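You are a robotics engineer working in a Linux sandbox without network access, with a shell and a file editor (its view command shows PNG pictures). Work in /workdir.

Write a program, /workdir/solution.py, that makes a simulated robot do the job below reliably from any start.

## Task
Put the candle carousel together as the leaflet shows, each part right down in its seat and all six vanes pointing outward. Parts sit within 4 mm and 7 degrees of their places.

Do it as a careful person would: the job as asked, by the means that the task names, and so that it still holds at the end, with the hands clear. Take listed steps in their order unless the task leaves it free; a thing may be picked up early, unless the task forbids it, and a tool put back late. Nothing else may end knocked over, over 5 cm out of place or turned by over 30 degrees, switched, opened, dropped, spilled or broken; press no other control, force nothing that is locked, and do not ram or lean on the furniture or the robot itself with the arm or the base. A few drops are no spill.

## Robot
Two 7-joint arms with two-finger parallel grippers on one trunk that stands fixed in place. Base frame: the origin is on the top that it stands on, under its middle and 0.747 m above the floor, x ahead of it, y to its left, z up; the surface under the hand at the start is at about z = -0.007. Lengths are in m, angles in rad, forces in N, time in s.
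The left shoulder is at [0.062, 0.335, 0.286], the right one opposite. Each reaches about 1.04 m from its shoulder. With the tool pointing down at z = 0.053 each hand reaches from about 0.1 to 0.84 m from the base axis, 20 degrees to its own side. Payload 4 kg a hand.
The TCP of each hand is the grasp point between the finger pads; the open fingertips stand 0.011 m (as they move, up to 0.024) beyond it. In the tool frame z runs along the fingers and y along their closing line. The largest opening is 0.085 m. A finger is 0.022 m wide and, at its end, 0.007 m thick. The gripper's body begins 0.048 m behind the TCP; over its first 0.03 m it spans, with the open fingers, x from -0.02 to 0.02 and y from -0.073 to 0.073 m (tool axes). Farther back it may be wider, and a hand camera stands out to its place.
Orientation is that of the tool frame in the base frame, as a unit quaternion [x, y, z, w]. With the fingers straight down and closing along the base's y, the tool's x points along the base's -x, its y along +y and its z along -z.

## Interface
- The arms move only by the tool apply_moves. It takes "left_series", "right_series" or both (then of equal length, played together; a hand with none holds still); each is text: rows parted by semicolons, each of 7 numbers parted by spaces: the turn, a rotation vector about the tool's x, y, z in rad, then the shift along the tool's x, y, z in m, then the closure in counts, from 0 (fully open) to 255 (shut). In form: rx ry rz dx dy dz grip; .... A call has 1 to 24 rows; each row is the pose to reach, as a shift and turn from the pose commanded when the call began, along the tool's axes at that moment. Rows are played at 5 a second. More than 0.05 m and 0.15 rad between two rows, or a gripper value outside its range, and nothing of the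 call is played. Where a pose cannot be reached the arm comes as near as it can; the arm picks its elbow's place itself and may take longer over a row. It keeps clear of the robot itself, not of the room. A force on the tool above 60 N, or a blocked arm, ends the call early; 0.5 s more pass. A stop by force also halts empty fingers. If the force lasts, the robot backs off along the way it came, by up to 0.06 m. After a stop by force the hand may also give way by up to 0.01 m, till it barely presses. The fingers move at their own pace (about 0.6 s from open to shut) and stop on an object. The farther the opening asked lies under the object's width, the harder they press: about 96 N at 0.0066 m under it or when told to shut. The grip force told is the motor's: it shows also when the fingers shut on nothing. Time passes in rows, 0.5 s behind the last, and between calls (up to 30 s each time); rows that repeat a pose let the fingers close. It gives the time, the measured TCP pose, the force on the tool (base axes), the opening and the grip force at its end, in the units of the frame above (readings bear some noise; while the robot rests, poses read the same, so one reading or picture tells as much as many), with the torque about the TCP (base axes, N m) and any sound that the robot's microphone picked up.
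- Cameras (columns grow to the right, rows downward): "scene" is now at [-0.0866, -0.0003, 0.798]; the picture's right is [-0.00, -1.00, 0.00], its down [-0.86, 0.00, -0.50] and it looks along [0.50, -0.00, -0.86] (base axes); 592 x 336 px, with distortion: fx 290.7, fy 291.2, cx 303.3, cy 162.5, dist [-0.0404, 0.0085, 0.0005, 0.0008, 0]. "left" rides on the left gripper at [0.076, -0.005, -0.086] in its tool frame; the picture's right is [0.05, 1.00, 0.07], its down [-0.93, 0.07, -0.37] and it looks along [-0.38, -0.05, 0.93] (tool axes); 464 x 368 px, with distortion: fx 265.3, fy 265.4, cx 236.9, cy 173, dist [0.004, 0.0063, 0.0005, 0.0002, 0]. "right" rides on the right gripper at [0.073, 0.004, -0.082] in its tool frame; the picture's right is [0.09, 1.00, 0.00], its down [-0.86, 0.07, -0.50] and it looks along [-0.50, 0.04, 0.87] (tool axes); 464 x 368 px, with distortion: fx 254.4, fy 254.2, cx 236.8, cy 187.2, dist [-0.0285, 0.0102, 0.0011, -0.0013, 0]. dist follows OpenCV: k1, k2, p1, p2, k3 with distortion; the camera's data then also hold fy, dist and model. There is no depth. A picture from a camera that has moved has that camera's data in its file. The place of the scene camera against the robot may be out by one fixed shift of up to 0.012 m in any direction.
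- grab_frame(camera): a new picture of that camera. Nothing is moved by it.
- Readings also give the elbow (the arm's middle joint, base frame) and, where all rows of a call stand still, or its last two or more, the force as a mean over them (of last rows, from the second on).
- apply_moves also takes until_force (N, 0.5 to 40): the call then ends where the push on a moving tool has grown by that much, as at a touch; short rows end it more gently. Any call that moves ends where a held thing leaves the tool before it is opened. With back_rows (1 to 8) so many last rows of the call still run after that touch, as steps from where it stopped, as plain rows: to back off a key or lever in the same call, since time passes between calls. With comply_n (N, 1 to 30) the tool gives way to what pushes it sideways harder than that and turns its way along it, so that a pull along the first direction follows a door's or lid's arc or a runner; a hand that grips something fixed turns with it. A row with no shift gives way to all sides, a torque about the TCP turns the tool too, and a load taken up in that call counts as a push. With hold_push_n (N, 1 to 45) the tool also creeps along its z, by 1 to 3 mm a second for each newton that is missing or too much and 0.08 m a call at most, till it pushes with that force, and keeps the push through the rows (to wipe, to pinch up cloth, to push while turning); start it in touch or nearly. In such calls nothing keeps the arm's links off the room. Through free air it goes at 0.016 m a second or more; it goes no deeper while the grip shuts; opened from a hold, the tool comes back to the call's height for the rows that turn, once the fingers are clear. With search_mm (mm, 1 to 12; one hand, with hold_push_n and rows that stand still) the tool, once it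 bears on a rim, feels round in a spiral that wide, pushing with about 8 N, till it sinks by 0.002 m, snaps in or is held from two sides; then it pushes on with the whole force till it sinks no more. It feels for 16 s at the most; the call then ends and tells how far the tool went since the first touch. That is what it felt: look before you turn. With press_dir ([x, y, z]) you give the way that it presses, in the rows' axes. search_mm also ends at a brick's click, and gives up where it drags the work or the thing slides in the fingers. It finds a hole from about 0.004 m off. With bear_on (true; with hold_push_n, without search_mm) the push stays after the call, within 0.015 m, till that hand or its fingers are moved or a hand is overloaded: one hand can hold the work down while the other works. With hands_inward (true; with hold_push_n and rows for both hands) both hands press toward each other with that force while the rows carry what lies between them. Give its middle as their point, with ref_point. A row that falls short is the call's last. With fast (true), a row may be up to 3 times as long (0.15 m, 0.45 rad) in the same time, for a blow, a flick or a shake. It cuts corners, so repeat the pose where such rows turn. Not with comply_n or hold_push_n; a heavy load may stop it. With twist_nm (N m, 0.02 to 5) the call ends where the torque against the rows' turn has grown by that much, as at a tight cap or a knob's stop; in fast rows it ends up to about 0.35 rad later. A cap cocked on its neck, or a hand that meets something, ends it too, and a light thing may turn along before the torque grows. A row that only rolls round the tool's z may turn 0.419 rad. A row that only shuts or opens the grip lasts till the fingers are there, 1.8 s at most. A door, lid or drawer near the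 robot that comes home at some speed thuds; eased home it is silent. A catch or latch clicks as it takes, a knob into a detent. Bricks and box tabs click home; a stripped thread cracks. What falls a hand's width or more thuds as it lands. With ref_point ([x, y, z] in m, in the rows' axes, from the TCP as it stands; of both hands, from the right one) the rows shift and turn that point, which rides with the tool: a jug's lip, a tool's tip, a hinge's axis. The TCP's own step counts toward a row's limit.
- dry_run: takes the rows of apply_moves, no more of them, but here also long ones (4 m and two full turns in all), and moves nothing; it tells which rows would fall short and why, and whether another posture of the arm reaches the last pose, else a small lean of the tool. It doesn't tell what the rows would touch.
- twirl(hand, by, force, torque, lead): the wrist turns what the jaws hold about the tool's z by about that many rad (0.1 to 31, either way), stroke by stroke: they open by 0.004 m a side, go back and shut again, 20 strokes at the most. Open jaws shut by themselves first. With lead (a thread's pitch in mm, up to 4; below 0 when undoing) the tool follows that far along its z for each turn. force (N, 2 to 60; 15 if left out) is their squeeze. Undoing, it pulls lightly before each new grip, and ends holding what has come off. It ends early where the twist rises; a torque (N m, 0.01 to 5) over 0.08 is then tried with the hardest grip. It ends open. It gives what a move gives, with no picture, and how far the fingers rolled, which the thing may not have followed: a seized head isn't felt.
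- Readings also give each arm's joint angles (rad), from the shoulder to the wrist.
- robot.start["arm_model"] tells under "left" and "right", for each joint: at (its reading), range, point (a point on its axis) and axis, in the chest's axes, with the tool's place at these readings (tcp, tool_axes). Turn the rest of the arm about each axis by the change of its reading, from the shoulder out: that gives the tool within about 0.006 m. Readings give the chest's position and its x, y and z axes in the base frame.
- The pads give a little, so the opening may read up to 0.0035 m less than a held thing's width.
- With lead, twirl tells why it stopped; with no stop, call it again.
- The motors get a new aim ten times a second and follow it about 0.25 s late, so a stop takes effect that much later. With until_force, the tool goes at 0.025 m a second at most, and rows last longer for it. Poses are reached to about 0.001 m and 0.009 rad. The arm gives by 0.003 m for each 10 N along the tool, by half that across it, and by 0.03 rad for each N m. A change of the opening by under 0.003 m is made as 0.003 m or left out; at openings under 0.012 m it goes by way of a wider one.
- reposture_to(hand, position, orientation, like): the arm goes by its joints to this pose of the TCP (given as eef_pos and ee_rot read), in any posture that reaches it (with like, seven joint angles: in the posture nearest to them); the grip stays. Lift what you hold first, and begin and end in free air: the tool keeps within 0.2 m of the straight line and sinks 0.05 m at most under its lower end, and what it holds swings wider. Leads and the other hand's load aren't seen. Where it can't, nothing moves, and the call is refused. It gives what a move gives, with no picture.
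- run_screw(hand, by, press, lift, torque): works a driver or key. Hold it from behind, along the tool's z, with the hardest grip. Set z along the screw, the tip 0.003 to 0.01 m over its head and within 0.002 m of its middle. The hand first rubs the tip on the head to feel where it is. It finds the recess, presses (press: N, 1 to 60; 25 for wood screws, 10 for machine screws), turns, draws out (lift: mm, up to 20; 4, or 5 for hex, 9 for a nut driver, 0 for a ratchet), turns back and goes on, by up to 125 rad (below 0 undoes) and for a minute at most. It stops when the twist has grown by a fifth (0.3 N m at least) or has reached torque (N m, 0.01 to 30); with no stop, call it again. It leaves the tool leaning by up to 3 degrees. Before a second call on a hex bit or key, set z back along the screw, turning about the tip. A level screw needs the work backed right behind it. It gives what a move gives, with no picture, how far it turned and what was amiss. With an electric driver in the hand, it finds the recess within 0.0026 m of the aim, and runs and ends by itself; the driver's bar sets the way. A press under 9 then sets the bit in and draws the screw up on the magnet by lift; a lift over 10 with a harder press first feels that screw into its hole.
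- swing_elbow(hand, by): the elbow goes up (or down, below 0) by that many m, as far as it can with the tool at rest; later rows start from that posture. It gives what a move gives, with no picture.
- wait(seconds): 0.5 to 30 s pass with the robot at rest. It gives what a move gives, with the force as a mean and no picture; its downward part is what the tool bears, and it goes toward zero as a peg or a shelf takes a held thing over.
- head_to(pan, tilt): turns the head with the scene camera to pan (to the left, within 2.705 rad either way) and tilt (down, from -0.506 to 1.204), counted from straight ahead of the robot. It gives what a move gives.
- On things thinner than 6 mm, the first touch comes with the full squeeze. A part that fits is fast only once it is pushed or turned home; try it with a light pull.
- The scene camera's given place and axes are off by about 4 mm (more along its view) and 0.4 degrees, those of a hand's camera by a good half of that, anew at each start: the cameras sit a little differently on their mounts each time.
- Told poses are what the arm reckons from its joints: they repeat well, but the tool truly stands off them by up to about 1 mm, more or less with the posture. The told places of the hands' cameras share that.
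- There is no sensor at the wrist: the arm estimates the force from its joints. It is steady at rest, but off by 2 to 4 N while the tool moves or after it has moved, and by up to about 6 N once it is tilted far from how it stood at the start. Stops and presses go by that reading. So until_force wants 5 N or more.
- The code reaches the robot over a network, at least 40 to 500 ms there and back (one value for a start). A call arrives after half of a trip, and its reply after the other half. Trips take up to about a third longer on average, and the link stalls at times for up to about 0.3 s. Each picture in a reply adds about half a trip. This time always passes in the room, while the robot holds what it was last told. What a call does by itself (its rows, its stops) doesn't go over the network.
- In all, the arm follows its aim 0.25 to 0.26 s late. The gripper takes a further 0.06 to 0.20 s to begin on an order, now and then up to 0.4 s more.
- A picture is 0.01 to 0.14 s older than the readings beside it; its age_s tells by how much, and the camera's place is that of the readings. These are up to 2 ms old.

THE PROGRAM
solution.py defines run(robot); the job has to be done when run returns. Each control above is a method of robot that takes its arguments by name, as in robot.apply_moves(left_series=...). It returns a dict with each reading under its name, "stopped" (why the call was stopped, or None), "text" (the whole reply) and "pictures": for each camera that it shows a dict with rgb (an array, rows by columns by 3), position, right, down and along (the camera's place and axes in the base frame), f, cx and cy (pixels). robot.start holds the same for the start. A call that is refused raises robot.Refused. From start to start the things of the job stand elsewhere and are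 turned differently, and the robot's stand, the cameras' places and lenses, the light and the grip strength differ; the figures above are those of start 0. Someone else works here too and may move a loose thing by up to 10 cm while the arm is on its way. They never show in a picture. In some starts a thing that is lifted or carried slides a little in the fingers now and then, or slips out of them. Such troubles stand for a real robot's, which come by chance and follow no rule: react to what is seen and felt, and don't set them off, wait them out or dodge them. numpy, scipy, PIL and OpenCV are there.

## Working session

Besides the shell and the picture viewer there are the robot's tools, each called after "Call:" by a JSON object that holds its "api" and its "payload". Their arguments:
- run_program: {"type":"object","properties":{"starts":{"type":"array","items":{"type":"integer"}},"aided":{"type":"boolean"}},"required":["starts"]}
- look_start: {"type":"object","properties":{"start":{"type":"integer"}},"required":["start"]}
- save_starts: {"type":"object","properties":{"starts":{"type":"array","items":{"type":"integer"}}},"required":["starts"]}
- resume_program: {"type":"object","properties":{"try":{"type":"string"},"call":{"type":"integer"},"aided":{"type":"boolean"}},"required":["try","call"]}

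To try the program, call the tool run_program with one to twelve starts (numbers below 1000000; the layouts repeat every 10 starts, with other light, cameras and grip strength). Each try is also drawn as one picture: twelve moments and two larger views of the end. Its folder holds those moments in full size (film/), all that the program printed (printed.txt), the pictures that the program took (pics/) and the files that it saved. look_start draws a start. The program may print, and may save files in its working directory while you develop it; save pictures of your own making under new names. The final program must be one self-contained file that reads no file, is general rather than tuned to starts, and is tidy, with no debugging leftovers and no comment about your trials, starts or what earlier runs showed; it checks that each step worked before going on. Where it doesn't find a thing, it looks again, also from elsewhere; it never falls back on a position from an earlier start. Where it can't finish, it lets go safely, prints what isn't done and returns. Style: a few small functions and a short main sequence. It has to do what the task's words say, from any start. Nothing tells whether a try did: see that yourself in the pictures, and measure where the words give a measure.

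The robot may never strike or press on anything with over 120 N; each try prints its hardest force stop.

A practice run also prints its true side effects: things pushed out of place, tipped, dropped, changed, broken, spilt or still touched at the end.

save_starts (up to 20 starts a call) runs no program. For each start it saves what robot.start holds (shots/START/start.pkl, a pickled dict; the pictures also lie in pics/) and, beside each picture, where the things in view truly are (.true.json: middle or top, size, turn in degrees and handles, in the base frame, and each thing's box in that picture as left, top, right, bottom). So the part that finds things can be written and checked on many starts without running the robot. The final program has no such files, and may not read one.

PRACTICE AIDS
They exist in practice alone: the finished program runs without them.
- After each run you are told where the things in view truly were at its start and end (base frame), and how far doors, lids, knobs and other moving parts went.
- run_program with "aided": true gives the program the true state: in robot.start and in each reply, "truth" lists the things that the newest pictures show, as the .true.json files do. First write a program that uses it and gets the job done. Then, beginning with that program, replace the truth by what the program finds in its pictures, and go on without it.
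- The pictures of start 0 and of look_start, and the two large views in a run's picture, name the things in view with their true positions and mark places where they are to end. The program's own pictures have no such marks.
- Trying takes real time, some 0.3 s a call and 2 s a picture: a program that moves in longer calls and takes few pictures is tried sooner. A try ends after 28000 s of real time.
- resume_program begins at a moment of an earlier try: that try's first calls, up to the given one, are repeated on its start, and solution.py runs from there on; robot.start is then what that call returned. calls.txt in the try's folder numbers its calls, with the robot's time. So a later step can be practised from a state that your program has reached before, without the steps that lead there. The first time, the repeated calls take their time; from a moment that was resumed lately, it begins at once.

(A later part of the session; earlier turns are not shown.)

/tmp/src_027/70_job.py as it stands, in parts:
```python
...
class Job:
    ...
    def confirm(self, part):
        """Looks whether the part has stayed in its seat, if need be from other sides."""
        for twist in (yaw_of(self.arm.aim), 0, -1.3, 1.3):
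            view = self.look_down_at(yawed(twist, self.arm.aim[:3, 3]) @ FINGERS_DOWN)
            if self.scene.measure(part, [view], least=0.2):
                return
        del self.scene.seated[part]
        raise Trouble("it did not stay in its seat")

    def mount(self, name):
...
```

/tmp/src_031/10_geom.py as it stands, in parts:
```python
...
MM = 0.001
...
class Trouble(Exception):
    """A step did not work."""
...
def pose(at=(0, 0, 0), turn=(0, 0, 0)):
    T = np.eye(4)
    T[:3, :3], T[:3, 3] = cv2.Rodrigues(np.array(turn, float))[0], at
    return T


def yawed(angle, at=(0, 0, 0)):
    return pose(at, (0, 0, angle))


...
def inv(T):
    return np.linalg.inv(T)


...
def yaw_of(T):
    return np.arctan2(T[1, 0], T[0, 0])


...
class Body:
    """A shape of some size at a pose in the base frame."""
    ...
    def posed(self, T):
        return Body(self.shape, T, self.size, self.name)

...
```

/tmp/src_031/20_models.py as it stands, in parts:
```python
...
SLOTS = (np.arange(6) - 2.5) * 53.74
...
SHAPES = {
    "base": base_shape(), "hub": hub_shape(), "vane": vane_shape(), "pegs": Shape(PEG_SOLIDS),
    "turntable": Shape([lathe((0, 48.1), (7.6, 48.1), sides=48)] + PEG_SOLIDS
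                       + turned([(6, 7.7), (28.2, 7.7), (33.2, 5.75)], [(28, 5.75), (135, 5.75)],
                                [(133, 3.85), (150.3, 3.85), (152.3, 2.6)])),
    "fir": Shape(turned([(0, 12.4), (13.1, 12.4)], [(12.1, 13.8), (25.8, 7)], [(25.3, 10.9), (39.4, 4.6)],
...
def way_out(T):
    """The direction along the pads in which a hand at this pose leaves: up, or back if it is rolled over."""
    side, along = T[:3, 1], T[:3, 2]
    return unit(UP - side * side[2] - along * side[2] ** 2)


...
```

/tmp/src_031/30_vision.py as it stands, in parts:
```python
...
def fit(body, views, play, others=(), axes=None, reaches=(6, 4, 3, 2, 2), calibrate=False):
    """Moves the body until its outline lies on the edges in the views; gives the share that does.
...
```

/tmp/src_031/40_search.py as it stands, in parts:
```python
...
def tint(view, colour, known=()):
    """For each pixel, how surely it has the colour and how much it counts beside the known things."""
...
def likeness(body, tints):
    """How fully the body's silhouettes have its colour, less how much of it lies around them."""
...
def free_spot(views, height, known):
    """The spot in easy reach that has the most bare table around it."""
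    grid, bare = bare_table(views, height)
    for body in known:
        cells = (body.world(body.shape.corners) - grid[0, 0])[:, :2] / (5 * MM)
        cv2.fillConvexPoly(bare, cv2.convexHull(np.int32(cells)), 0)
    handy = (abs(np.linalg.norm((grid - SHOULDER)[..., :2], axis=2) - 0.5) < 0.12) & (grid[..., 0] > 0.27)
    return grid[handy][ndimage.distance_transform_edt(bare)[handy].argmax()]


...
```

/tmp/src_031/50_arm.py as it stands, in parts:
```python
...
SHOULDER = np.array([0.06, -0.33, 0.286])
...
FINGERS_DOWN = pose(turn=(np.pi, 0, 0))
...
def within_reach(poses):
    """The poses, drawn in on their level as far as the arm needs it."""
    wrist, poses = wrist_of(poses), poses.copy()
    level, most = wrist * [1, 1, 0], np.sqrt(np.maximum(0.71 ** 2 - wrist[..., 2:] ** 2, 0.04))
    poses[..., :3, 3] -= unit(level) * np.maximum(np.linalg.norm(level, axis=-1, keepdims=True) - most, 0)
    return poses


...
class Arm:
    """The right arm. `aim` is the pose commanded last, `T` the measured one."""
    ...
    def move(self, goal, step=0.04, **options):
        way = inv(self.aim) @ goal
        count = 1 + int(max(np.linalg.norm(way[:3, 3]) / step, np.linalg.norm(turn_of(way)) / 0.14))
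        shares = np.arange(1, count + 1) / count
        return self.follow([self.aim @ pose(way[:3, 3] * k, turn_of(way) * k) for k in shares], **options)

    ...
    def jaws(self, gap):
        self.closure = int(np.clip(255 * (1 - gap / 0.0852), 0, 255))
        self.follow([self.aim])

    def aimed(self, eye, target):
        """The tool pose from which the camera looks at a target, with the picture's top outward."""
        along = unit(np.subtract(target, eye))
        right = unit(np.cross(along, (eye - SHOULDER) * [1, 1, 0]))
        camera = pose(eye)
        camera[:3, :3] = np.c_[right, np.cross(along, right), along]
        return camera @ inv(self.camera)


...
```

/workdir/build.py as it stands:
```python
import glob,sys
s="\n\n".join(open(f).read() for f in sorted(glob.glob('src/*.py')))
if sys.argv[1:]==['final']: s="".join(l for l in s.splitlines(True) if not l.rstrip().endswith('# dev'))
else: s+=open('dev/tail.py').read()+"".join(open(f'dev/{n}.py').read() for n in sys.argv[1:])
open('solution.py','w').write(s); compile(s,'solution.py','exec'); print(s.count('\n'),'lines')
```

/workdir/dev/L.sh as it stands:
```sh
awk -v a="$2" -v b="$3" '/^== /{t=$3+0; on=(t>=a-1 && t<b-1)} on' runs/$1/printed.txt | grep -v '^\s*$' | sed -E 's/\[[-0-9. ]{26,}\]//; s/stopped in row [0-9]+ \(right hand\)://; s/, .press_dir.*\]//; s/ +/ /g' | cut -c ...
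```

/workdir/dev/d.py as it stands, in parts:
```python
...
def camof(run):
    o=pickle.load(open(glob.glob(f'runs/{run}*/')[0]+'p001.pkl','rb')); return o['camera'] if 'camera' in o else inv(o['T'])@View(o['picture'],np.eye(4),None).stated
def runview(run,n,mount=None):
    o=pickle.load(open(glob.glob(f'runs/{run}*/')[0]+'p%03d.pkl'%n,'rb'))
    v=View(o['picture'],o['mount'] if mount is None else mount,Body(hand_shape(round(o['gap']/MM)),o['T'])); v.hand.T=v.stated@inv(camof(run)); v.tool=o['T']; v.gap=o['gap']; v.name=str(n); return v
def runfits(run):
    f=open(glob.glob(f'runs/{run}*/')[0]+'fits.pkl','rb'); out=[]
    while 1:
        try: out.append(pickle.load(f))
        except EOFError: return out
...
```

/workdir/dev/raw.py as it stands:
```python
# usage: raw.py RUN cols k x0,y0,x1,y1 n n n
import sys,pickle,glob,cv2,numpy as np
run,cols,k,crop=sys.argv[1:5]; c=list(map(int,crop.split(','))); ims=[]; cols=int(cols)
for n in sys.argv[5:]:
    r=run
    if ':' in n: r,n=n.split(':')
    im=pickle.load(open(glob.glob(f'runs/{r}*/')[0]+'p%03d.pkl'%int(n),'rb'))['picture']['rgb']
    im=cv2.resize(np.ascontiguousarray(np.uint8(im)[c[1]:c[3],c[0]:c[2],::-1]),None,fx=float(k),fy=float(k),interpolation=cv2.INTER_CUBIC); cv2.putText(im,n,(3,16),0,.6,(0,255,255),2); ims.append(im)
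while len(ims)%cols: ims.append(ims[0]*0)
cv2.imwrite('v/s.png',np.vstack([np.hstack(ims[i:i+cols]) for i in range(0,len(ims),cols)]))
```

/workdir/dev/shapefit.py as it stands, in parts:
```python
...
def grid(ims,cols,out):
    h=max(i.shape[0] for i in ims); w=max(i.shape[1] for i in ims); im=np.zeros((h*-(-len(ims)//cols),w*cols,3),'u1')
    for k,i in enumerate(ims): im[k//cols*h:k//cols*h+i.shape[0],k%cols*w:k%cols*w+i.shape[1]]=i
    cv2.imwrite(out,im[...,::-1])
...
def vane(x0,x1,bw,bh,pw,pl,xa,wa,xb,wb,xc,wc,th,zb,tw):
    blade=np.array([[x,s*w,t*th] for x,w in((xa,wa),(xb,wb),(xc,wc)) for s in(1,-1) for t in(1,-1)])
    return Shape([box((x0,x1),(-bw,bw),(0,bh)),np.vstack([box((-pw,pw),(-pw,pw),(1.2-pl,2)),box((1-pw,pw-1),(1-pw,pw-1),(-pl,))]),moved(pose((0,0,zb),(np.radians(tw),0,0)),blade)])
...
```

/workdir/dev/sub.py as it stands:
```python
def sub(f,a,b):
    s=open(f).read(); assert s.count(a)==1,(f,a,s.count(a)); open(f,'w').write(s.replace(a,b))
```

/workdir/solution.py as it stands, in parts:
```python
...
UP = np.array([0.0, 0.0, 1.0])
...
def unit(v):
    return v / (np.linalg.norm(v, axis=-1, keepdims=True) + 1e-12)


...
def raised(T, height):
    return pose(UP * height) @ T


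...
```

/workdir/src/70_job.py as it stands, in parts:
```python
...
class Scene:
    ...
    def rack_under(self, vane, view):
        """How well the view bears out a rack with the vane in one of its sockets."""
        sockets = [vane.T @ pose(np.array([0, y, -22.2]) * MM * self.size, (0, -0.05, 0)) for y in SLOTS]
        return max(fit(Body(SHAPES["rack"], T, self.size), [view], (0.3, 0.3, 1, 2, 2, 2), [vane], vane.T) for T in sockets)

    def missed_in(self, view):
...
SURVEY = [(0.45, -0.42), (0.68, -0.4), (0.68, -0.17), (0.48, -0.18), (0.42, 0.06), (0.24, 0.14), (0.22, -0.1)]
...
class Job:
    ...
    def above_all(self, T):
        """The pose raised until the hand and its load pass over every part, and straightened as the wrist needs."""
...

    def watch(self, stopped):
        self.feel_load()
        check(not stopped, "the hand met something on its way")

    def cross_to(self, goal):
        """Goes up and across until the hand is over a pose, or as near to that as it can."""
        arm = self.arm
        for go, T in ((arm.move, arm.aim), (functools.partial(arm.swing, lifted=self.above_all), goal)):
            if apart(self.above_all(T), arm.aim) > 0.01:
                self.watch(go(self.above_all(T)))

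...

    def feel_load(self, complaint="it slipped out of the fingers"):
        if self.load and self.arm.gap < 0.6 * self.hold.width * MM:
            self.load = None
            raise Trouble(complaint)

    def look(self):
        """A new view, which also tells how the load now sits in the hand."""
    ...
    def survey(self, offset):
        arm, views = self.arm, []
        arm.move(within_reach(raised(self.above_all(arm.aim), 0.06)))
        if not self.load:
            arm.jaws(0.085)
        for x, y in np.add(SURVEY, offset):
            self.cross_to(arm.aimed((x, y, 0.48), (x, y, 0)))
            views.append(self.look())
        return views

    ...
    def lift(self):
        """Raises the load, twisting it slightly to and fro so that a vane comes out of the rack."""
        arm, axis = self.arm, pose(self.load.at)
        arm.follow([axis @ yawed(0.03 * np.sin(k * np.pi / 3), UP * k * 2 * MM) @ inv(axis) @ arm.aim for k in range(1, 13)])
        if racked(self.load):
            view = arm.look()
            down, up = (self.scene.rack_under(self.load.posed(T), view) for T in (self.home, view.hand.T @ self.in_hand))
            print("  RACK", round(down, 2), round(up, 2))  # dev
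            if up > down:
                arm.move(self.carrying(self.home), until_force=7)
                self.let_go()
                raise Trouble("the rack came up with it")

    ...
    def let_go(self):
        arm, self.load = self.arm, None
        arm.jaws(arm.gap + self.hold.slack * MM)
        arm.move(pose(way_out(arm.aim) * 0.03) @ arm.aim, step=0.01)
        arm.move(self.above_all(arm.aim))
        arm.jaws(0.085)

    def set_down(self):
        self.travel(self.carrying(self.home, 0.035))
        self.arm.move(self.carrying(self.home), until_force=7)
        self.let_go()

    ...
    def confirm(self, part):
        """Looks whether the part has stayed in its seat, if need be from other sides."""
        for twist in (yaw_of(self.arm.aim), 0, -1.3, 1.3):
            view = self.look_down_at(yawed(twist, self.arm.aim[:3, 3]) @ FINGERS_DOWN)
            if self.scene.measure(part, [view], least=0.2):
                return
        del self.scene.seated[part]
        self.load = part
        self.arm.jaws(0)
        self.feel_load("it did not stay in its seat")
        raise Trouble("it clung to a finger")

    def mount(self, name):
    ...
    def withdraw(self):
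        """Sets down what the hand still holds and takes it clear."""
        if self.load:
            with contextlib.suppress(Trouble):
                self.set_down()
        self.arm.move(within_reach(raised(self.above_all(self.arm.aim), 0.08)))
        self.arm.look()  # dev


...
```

View /workdir/v/s.png

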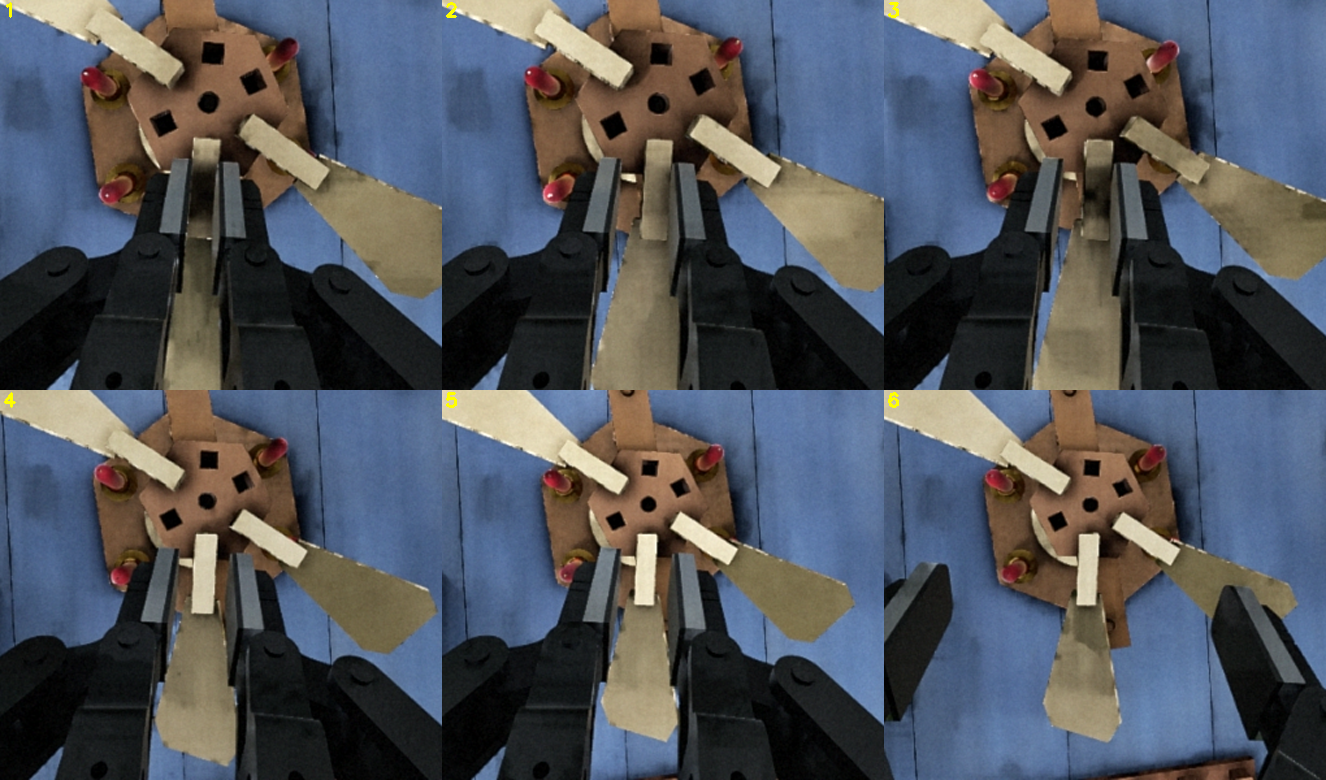

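```bash
cd /workdir && export OMP_NUM_THREADS=1 OPENBLAS_NUM_THREADS=1; bash dev/L.sh 035_start204 875 914 140 | head -22; bash dev/L.sh 035_start204 1073 1122 140 | tail -10;  bash dev/L.sh 035_start204 1254 1307 170 | tail -8
```

```text
== vane 874.7
 plan [40. 3. 2.4]
 mv t=889 [ 580. -326. 244.] e [-0.1 0.2 -0.3] [ 0. 0.1 -0.2] F [1.2, 2.2, 1.2] gap 85.1 swing 
 p113 approach vane q 0.57 0.73 [-0.9 0.3 0.5] [-0. -0. -0.2]
 mv t=892 [ 580. -325. 247.] e [0.2 0.4 0.2] [-0.1 -0.1 0.3] F [1.0, 2.4, 1.3] gap 85.1 swing 
 mv t=896 [ 580. -326. 76.] e [ 0.3 -0.1 -0.1] [-0.1 0.2 0.1] F [2.8, 1.7, 1.3] gap 25.9 
 p114 approach vane q 0.51 0.67 [0.2 0.2 0.2] [-0. 0. 0.3]
 mv t=899 [ 580. -326. 46.] e [ 0. -0.3 -0.5] [-0.1 0.2 -0.2] F [2.3, 1.9, 1.5] gap 25.9 {'until_force': 6} 
 mv t=901 [ 580. -326. 46.] e [-0.1 -0.3 -0.4] [-0.2 0.1 -0.2] F [2.3, 1.8, 1.8] gap 9.6 
 gap 0.0096 0.0096 Hold(point=(13, 0, 5.6), width=9.6, reach=3.6, slack=8, yaw=0, roll=0)
 p115 gripped vane q 0.00 0.00 [-0. 0.2 -0. ] [-0. 0. -0.2]
 mv t=905 [ 580. -326. 70.] e [ 0.3 -0.2 -0.1] [-0. -0.1 0. ] F [2.9, 0.9, 0.5] gap 9.6 
 RACK 0.2 0.35
 mv t=907 [ 580. -325. 46.] e [0. 0.4 0.2] [ 0.1 -0.3 0.1] F [2.1, 1.0, 2.7] gap 9.6 {'until_force': 7} 
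 mv t=909 [ 580. -326. 46.] e [ 0. -0. 0.4] [ 0.1 -0.2 0.1] F [2.0, 1.6, 1.8] gap 17.6 
 mv t=910 [ 580. -326. 76.] e [-0. -0.4 -0. ] [ 0.1 -0.2 0.1] F [1.9, 2.2, 0.9] gap 17.6 
 mv t=912 [ 580. -326. 248.] e [ 0.2 -0.1 0.5] [ 0.1 -0.1 -0.2] F [2.7, 1.7, -0.3] gap 17.6 
 mv t=914 [ 580. -326. 247.] e [ 0.2 -0.1 -0. ] [ 0.2 -0. -0.1] F [2.8, 1.9, 0.4] gap 85.1 
vane: the rack came up with it
 mv t=1109 [ 710. -229. 244.] e [ 0.3 0.5 -0.7] [-0.2 -0. -0.1] F [1.6, 2.6, 1.9] gap 85.1 swing 
 p147 approach vane q 0.61 0.69 [-1. -0.1 0.1] [ 0.2 -0.7 0. ]
 mv t=1112 [ 824. -212. 247.] e [-0. 0.3 0.5] [0.1 0.1 0.1] F [1.7, 1.0, 0.4] gap 85.1 swing 
 mv t=1116 [ 846. -207. 66.] e [ 0.3 0.5 -0.4] [0.1 0.1 0.1] F [1.6, 1.0, 0.7] gap 28.5 
 p148 approach vane q 0.60 0.70 [ 0.5 -0.1 -0.7] [-0.1 0.6 0.2]
 mv t=1119 [ 858. -206. 33.] e [-0.2 0.4 -0.1] [ 0.3 0. -0.1] F [1.9, 1.9, 1.1] gap 28.5 {'until_force': 6} 
 mv t=1121 [ 860. -205. 38.] e [2.3 0.7 5.1] [ 0.1 -0.5 0. ] F [2.0, 1.5, 4.3] gap 0.0 
 gap 0.0 0.0124 Hold(point=(16, 0, 5.6), width=12.4, reach=3.6, slack=8, yaw=0, roll=np.float64(45.0))
 mv t=1122 [ 860. -205. 38.] e [-0.1 -0.1 0. ] [-0.1 -0.1 -0. ] F [1.0, 1.1, 0.4] gap 24.0 
vane: the fingers did not get it
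found vane [229. 241. 10.][0.77 0.58]27
found rack [ 658. -217. -6.][0.81 0.47]0
 plan [13.9]
 mv t=1300 [240. 253. 245.] e [ 0. 0.3 -0.3] [ 0. -0.2 0.1] F [3.1, 0.4, 1.8] gap 85.1 swing 
 p173 approach vane q 0.66 0.76 [0.7 0.6 0.2] [-1.9 -0.9 0.1]
 mv t=1303 [233. 234. 247.] e [ 0.7 0.4 -0. ] [ 0. 0.2 -0.2] F [1.5, 1.6, 0.8] gap 85.1 swing 
 mv t=1307 [238. 263. 86.] e [-1.5 -4.9 20.9] [1.5 0.3 0.2] F [1.4, -0.1, 1.3] gap 25.3 
vane: the hand does not get down to its goal
```

```bash
cd /workdir && export OMP_NUM_THREADS=1 OPENBLAS_NUM_THREADS=1; bash dev/L.sh 035_start204 1122 1254 150 | tail -32; python dev/raw.py 035_start204 3 1.1 0,0,464,368 115 116 148
```

```text
 mv t=1181 [ 440. -196. 366.] e [ 0.8 0.5 -0.3] [ 0.1 -0.1 -0.3] F [3.1, 0.6, 0.9] gap 85.1 swing 
 mv t=1184 [392. 27. 366.] e [ 0.2 0.4 -0.6] [-0. -0.1 -0.3] F [2.7, 0.8, 0.9] gap 85.1 swing 
 mv t=1186 [227. 98. 367.] e [ 0.5 -0.2 -0.1] [ 0.1 -0.1 -0.1] F [3.7, 0.1, 0.7] gap 85.1 swing 
 mv t=1189 [ 197. -137. 367.] e [ 0.1 0.2 -0. ] [-0. -0.1 -0.1] F [2.3, 1.3, 0.2] gap 85.1 swing 
 plan [9.6]
 mv t=1197 [ 710. -233. 244.] e [ 0.3 -0.4 -0.3] [ 0.2 -0.1 -0.1] F [2.5, 1.5, 0.5] gap 85.1 swing 
 p163 approach vane q 0.60 0.71 [-0.7 0.3 0. ] [ 0.1 -0.4 0.1]
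 mv t=1200 [ 782. -203. 264.] e [ 0.2 -0.2 -0.1] [-0. 0.1 0.2] F [0.6, 2.1, -0.1] gap 85.1 swing 
 mv t=1204 [ 822. -216. 244.] e [ 0.1 -0.2 -0.3] [-0.2 -0.1 -0.1] F [2.1, 0.6, 0.8] gap 85.1 swing 
 mv t=1208 [ 823. -216. 57.] e [ 0.4 0.1 -0.6] [-0.2 -0.1 -0.1] F [2.4, 0.4, 1.1] gap 28.8 
 p164 approach vane q 0.63 0.71 [ 0.1 -0.2 -1. ] [ 0.1 -0.1 -0. ]
 mv t=1211 [ 850. -212. 26.] e [ 0.5 0.2 -0.3] [0.1 0.1 0. ] F [2.5, 1.6, 1.1] gap 28.8 {'until_force': 6} 
 mv t=1212 [ 850. -212. 27.] e [ 0.8 -0.1 0. ] [ 0.1 -0. 0.1] F [2.8, 1.7, 1.1] gap 12.0 
 gap 0.012 0.0124 Hold(point=(16, 0, 5.6), width=12.4, reach=3.6, slack=8, yaw=0, roll=np.float64(67.5))
 p165 gripped vane q 0.00 0.00 [-0.3 -0.3 -0.1] [ 0. -0.1 -0.7]
 mv t=1216 [ 850. -212. 51.] e [0.7 0.1 0.6] [-0.1 0.1 0.1] F [2.5, 0.5, -0.8] gap 12.0 
 mv t=1219 [ 849. -212. 253.] e [-0.1 -0.1 -0.2] [-0.3 0.2 0.2] F [4.1, -0.7, -0.3] gap 12.0 
 mv t=1223 [736. 2. 311.] e [-0. 0.7 0.3] [-0.1 0. 0.3] F [3.3, 1.1, 0.2] gap 12.0 swing 
 mv t=1228 [579. 148. 274.] e [ 0.6 -0.6 0.3] [ 0. -0.2 -0. ] F [3.1, 0.9, 1.6] gap 12.0 swing 
REFUSED 2 []
 mv t=1234 [407. 223. 294.] e [ 0.9 -0.2 0.2] [0. 0. 0.3] F [4.0, 1.3, 0.1] gap 12.0 swing 
REFUSED 1 []
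 mv t=1238 [320. 235. 314.] e [ 0.6 -0. -0. ] [-0.1 -0.2 0. ] F [3.5, 0.5, -0.1] gap 12.0 swing 
REFUSED 0 []
 mv t=1240 [242. 227. 254.] e [ 0.4 0.3 -0. ] [ 0.3 0.1 -0.2] F [3.9, 0.7, 0.5] gap 12.0 
 mv t=1244 [243. 226. 63.] e [ 0.8 -0.3 -0.2] [ 0.2 -0.1 -0. ] F [2.6, 0.5, 0.8] gap 12.0 
 mv t=1246 [242. 226. 29.] e [0. 0.2 0.4] [ 0.2 -0.1 -0. ] F [2.2, 0.0, 1.2] gap 12.0 {'until_force': 7} 
 mv t=1248 [242. 226. 28.] e [-0.2 -0. -0.3] [ 0.2 -0.1 -0. ] F [2.1, 0.0, 1.0] gap 19.5 
 mv t=1249 [239. 204. 49.] e [ 0.2 -0.7 0.1] [ 0.2 -0.1 -0. ] F [2.8, 0.7, 0.4] gap 19.5 
 mv t=1252 [238. 205. 243.] e [-0.7 0.6 -0.7] [-0. 0.1 -0. ] F [3.3, -0.4, 0.6] gap 19.5 
 mv t=1254 [238. 205. 243.] e [-0.6 0.5 -0.7] [-0. 0.1 -0. ] F [3.2, -0.4, 0.6] gap 85.1 
vane: it had to be laid down anew
```

View /workdir/v/s.png

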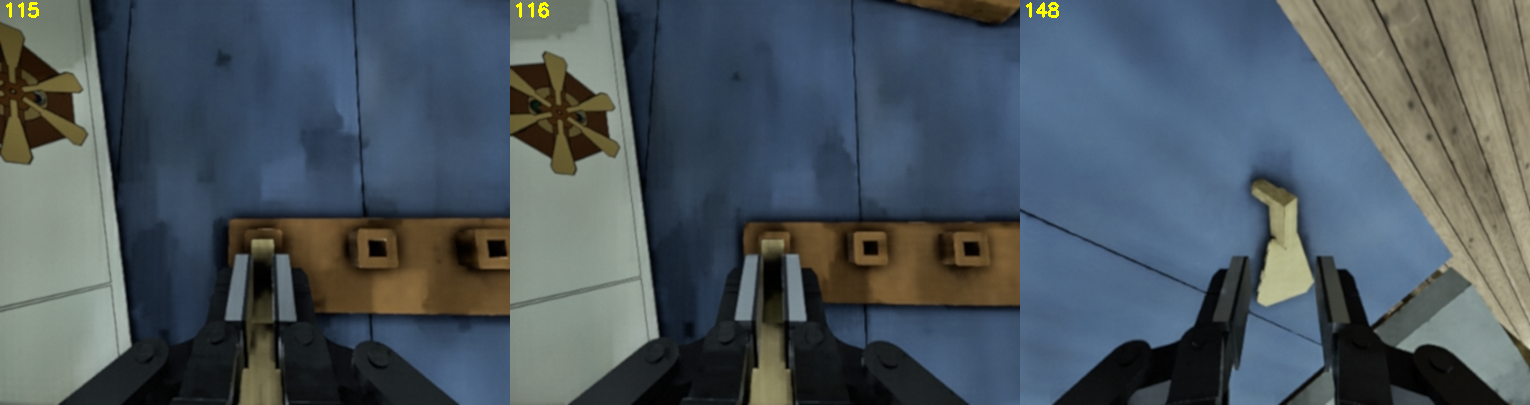

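```bash
cd /workdir && export OMP_NUM_THREADS=1 OPENBLAS_NUM_THREADS=1; cat > dev/t1.py <<'E'
exec(open('dev/d.py').read())
def under(vane,view,play,reaches):
    sockets = [vane.T @ pose(np.array([0, y, -22.2]) * MM * vane.size, (0, -0.05, 0)) for y in SLOTS]
    return max(fit(Body(SHAPES["rack"], T, vane.size), [view], play, [vane], vane.T, reaches=reaches) for T in sockets)
def like(vane,view):
    sockets = [vane.T @ pose(np.array([0, y, -22.2]) * MM * vane.size, (0, -0.05, 0)) for y in SLOTS]
    t=[tint(view,'wood')]
    return max(likeness(Body(SHAPES["rack"], T, vane.size), t) for T in sockets)
def under2(vane,view,play,reaches):
    sockets = [vane.T @ pose(turn=(0, -0.05, 0)) @ pose(np.array([0, y, -22.4]) * MM * vane.size) for y in SLOTS]
    return max(fit(Body(SHAPES["rack"], T, vane.size), [view], play, [vane], vane.T, reaches=reaches) for T in sockets)
cases=[]
for run,n,r2,m in (('031_start196',126,'031_start196',127),('031_start196',126,'032_start196',7),('031_start197',106,'031_start197',107)):
    F=[f for f in runfits(run) if f[0]==n][0]; v0=runview(run,n); v=runview(r2,m,v0.mount); v.hand.T=v.stated@inv(camof(run)); cases.append((Body(SHAPES['vane'],F[3],F[4],'vane'),v0,v))
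for d in sorted(glob.glob('runs/035*/')):
    run=d[5:-1]
    for n,what,name,T,size,before in runfits(run):
        if what=='gripped' and name=='vane' and T[2,2]>.98: cases.append((Body(SHAPES['vane'],T,size,'vane'),runview(run,n),runview(run,n+1)))
for nm,f in dict(a=lambda b,v:under2(b,v,(.3,.3,1,2,2,2),(6,4,3,2,2)),b=lambda b,v:under2(b,v,(1,1,.3,.5,.5,2),(6,4,3,2,2)),c=lambda b,v:under2(b,v,(1,1,.2,1,.2,2),(9,7,6,4,3,2,2)),d=like).items():
    out=np.array([[f(b.posed(T),v) for T in (b.T,v.hand.T@inv(v0.hand.T)@b.T)] for b,v0,v in cases])
    print(nm,out[:3].round(2).tolist(),np.sort(out[3:,0]-out[3:,1])[:5].round(2),out[3:,1].max().round(2),out[3:,0].min().round(2))
E
python dev/t1.py
```

```text
a [[0.05, 0.24], [0.08, 0.43], [0.04, 0.36]] [0.02 0.15 0.21 0.24 0.25] 0.36 0.19
b [[0.04, 0.23], [0.06, 0.36], [0.04, 0.33]] [-0.02  0.16  0.2   0.24  0.25] 0.29 0.22
c [[0.04, 0.34], [0.07, 0.43], [0.05, 0.29]] [0.2  0.24 0.29 0.3  0.3 ] 0.3 0.41
d [[0.01, 0.52], [0.11, 0.64], [-0.09, 0.58]] [-0.13 -0.07 -0.05  0.05  0.05] 0.58 0.29
```

```bash
cd /workdir && python - <<'E'
exec(open('dev/sub.py').read())
f='src/70_job.py'
sub(f,'''        sockets = [vane.T @ pose(np.array([0, y, -22.2]) * MM * self.size, (0, -0.05, 0)) for y in SLOTS]
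        return max(fit(Body(SHAPES["rack"], T, self.size), [view], (0.3, 0.3, 1, 2, 2, 2), [vane], vane.T) for T in sockets)
''','''        level = yawed(yaw_of(vane.T), vane.at)
        racks = [Body(SHAPES["rack"], level @ pose(np.array([0, y, -22.4]) * MM * self.size), self.size) for y in SLOTS]
        return max(fit(rack, [view], (1, 1, 0.2, 1, 0.2, 2), [vane], level, (9, 7, 6, 4, 3, 2, 2)) for rack in racks)
''')
sub(f,"if up > down:","if up > down + 0.1:")
sub(f,'''        arm, self.load = self.arm, None
        arm.jaws(arm.gap + self.hold.slack * MM)
        arm.move(pose(way_out(arm.aim) * 0.03) @ arm.aim, step=0.01)
        arm.move(self.above_all(arm.aim))
        arm.jaws(0.085)
''','''        """Leaves the load where it is, and feels whether the fingers are empty."""
        arm, part, self.load = self.arm, self.load, None
        arm.jaws(arm.gap + self.hold.slack * MM)
        arm.move(pose(way_out(arm.aim) * 0.03) @ arm.aim, step=0.01)
        arm.move(self.above_all(arm.aim))
        arm.jaws(0)
        if self.gripping():
            self.load = part
            self.scene.seated.pop(part, None)
            raise Trouble("it clung to a finger")
        arm.jaws(0.085)
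''')
sub(f,'''    def feel_load(self, complaint="it slipped out of the fingers"):
        if self.load and self.arm.gap < 0.6 * self.hold.width * MM:
            self.load = None
            raise Trouble(complaint)
''','''    def gripping(self):
        return self.arm.gap > 0.6 * self.hold.width * MM

    def feel_load(self):
        if self.load and not self.gripping():
            self.load = None
            raise Trouble("it slipped out of the fingers")
''')
sub(f,'''        self.load = part
        self.arm.jaws(0)
        self.feel_load("it did not stay in its seat")
        raise Trouble("it clung to a finger")
''','''        raise Trouble("it did not stay in its seat")
''')
sub('src/40_search.py','''    handy = (abs(np.linalg.norm((grid - SHOULDER)[..., :2], axis=2) - 0.5) < 0.12) & (grid[..., 0] > 0.27)
''','''    x, y, _ = np.moveaxis(grid - SHOULDER, 2, 0)
    handy = (abs(np.hypot(x, y) - 0.51) < 0.12) & (x > 0.6 * abs(y))
''')
E
python build.py; grep -h -B14 "laid down anew" runs/0{28,29,30,31,35}*/printed.txt | grep "until_force': 7" | cut -c1-50
```

```text
1422 lines
      mv t=1048 [277. 134.  26.] e [ 0.3  0.1 -0.1
      mv t=978 [249. 185.  33.] e [-0.  -0.3 -0.3]
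      mv t=909 [272. 166.  34.] e [-0.  -0.  -0.2]
      mv t=1000 [ 689. -350.   24.] e [ 0.2 -0.1 -
      mv t=906 [249. 185.  34.] e [ 0.2  0.  -0.1]
      mv t=869 [279. 176.  35.] e [ 0.   0.1 -0.5]
      mv t=855 [ 683. -436.   24.] e [ 0.4 -0.6 -0
      mv t=984 [262. 144.  34.] e [ 0.5 -0.3 -0.4]
      mv t=989 [306.  97.  37.] e [ 0.2 -0.  -0.4]
      mv t=1085 [ 692. -492.   33.] e [-0.8  0.1  
      mv t=1182 [284.  94.  25.] e [-0.3  0.1 -0. 
      mv t=1246 [242. 226.  29.] e [0.  0.2 0.4] [
```

```bash
cd /workdir && python build.py final && grep -nE "dev|DEV|print\(|pickle|open\(|truth|dbg" solution.py; awk 'length>125' solution.py | wc -l; python - <<'E'
import ast,re,collections
src=open('solution.py').read(); t=ast.parse(src)
words=collections.Counter(re.findall(r'[A-Za-z_]\w*',src))
for n in ast.walk(t):
    if isinstance(n,(ast.FunctionDef,ast.ClassDef)) and words[n.name]<2: print('unused',n.name)
    if isinstance(n,ast.FunctionDef):
        st={x.id for x in ast.walk(n) if isinstance(x,ast.Name) and isinstance(x.ctx,ast.Store)}|{a.arg for a in n.args.args}
        ld={x.id for x in ast.walk(n) if isinstance(x,ast.Name) and isinstance(x.ctx,ast.Load)}
        if st-ld-{'_','self'}: print(n.name,st-ld-{'_','self'})
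for n in t.body:
    if isinstance(n,ast.Assign):
        for x in ast.walk(n.targets[0]):
            if isinstance(x,ast.Name) and words[x.id]<2: print('unused',x.id)
E
```

```text
1368 lines
1349:                print(f"{name}: {trouble}")
1367:        print(f"Stopped: {trouble}. Not in place: {', '.join(job.scene.undone())}.")
1
unused run
```

```bash
cd /workdir && python - <<'E'
exec(open('dev/sub.py').read())
f='src/70_job.py'
sub(f,'''        for x, y in np.add(SURVEY, offset):
            self.cross_to(arm.aimed((x, y, 0.48), (x, y, 0)))
''','''        for x, y in np.add(SURVEY, offset):
            self.cross_to(arm.overlooking(x, y))
''')
sub(f,'''        """Sets down what the hand still holds and takes it clear."""
        if self.load:
            with contextlib.suppress(Trouble):
                self.set_down()
        self.arm.move(within_reach(raised(self.above_all(self.arm.aim), 0.08)))
        self.arm.look()  # dev
''','''        """Sets down what the hand still holds and takes the hand aside."""
        if self.load:
            with contextlib.suppress(Trouble):
                self.set_down()
        self.rise()
        self.arm.look()  # dev
        with contextlib.suppress(Trouble):
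            self.cross_to(self.arm.overlooking(*SURVEY[0]))
''')
sub(f,'''        arm.move(within_reach(raised(self.above_all(arm.aim), 0.06)))
''','''        self.rise()
''')
sub(f,'''    def watch(self, stopped):''','''    def rise(self):
        self.arm.move(within_reach(raised(self.above_all(self.arm.aim), 0.06)))

    def watch(self, stopped):''')
sub('src/50_arm.py','''    def aimed(self, eye, target):
        """The tool pose from which the camera looks at a target, with the picture's top outward."""
        along = unit(np.subtract(target, eye))
        right = unit(np.cross(along, (eye - SHOULDER) * [1, 1, 0]))
        camera = pose(eye)
        camera[:3, :3] = np.c_[right, np.cross(along, right), along]
        return camera @ inv(self.camera)
''','''    def overlooking(self, x, y):
        """The tool pose from which the camera looks straight down on a place, with the picture's top outward."""
        bearing = np.arctan2(y - SHOULDER[1], x - SHOULDER[0])
        return yawed(bearing - np.pi / 2, (x, y, 0.48)) @ FINGERS_DOWN @ inv(self.camera)
''')
E
grep -n "aimed" src/*.py; python - <<'E'
import numpy as np,glob
for f in sorted(glob.glob('/workdir/src/*.py')): exec(open(f).read())
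eye=np.array((.3,.1,.48)); along=-UP; right=unit(np.cross(along,(eye-SHOULDER)*[1,1,0])); print(np.c_[right,np.cross(along,right),along].round(3))
class A: camera=np.eye(4)
print(Arm.overlooking(A,.3,.1).round(3))
E
python build.py final; awk 'length>125' solution.py; python build.py
```

```text
[[ 0.873 -0.487 -0.   ]
 [-0.487 -0.873 -0.   ]
 [ 0.     0.    -1.   ]]
[[ 0.873 -0.487 -0.     0.3  ]
 [-0.487 -0.873 -0.     0.1  ]
 [ 0.     0.    -1.     0.48 ]
 [ 0.     0.     0.     1.   ]]
1370 lines
        supports = [fit(b, views, play, others, reaches=(4, 3, 3, 2, 2, 2)) - doubt for b, doubt in ((plain, 0), (jumped, 0.08))]
1424 lines
```

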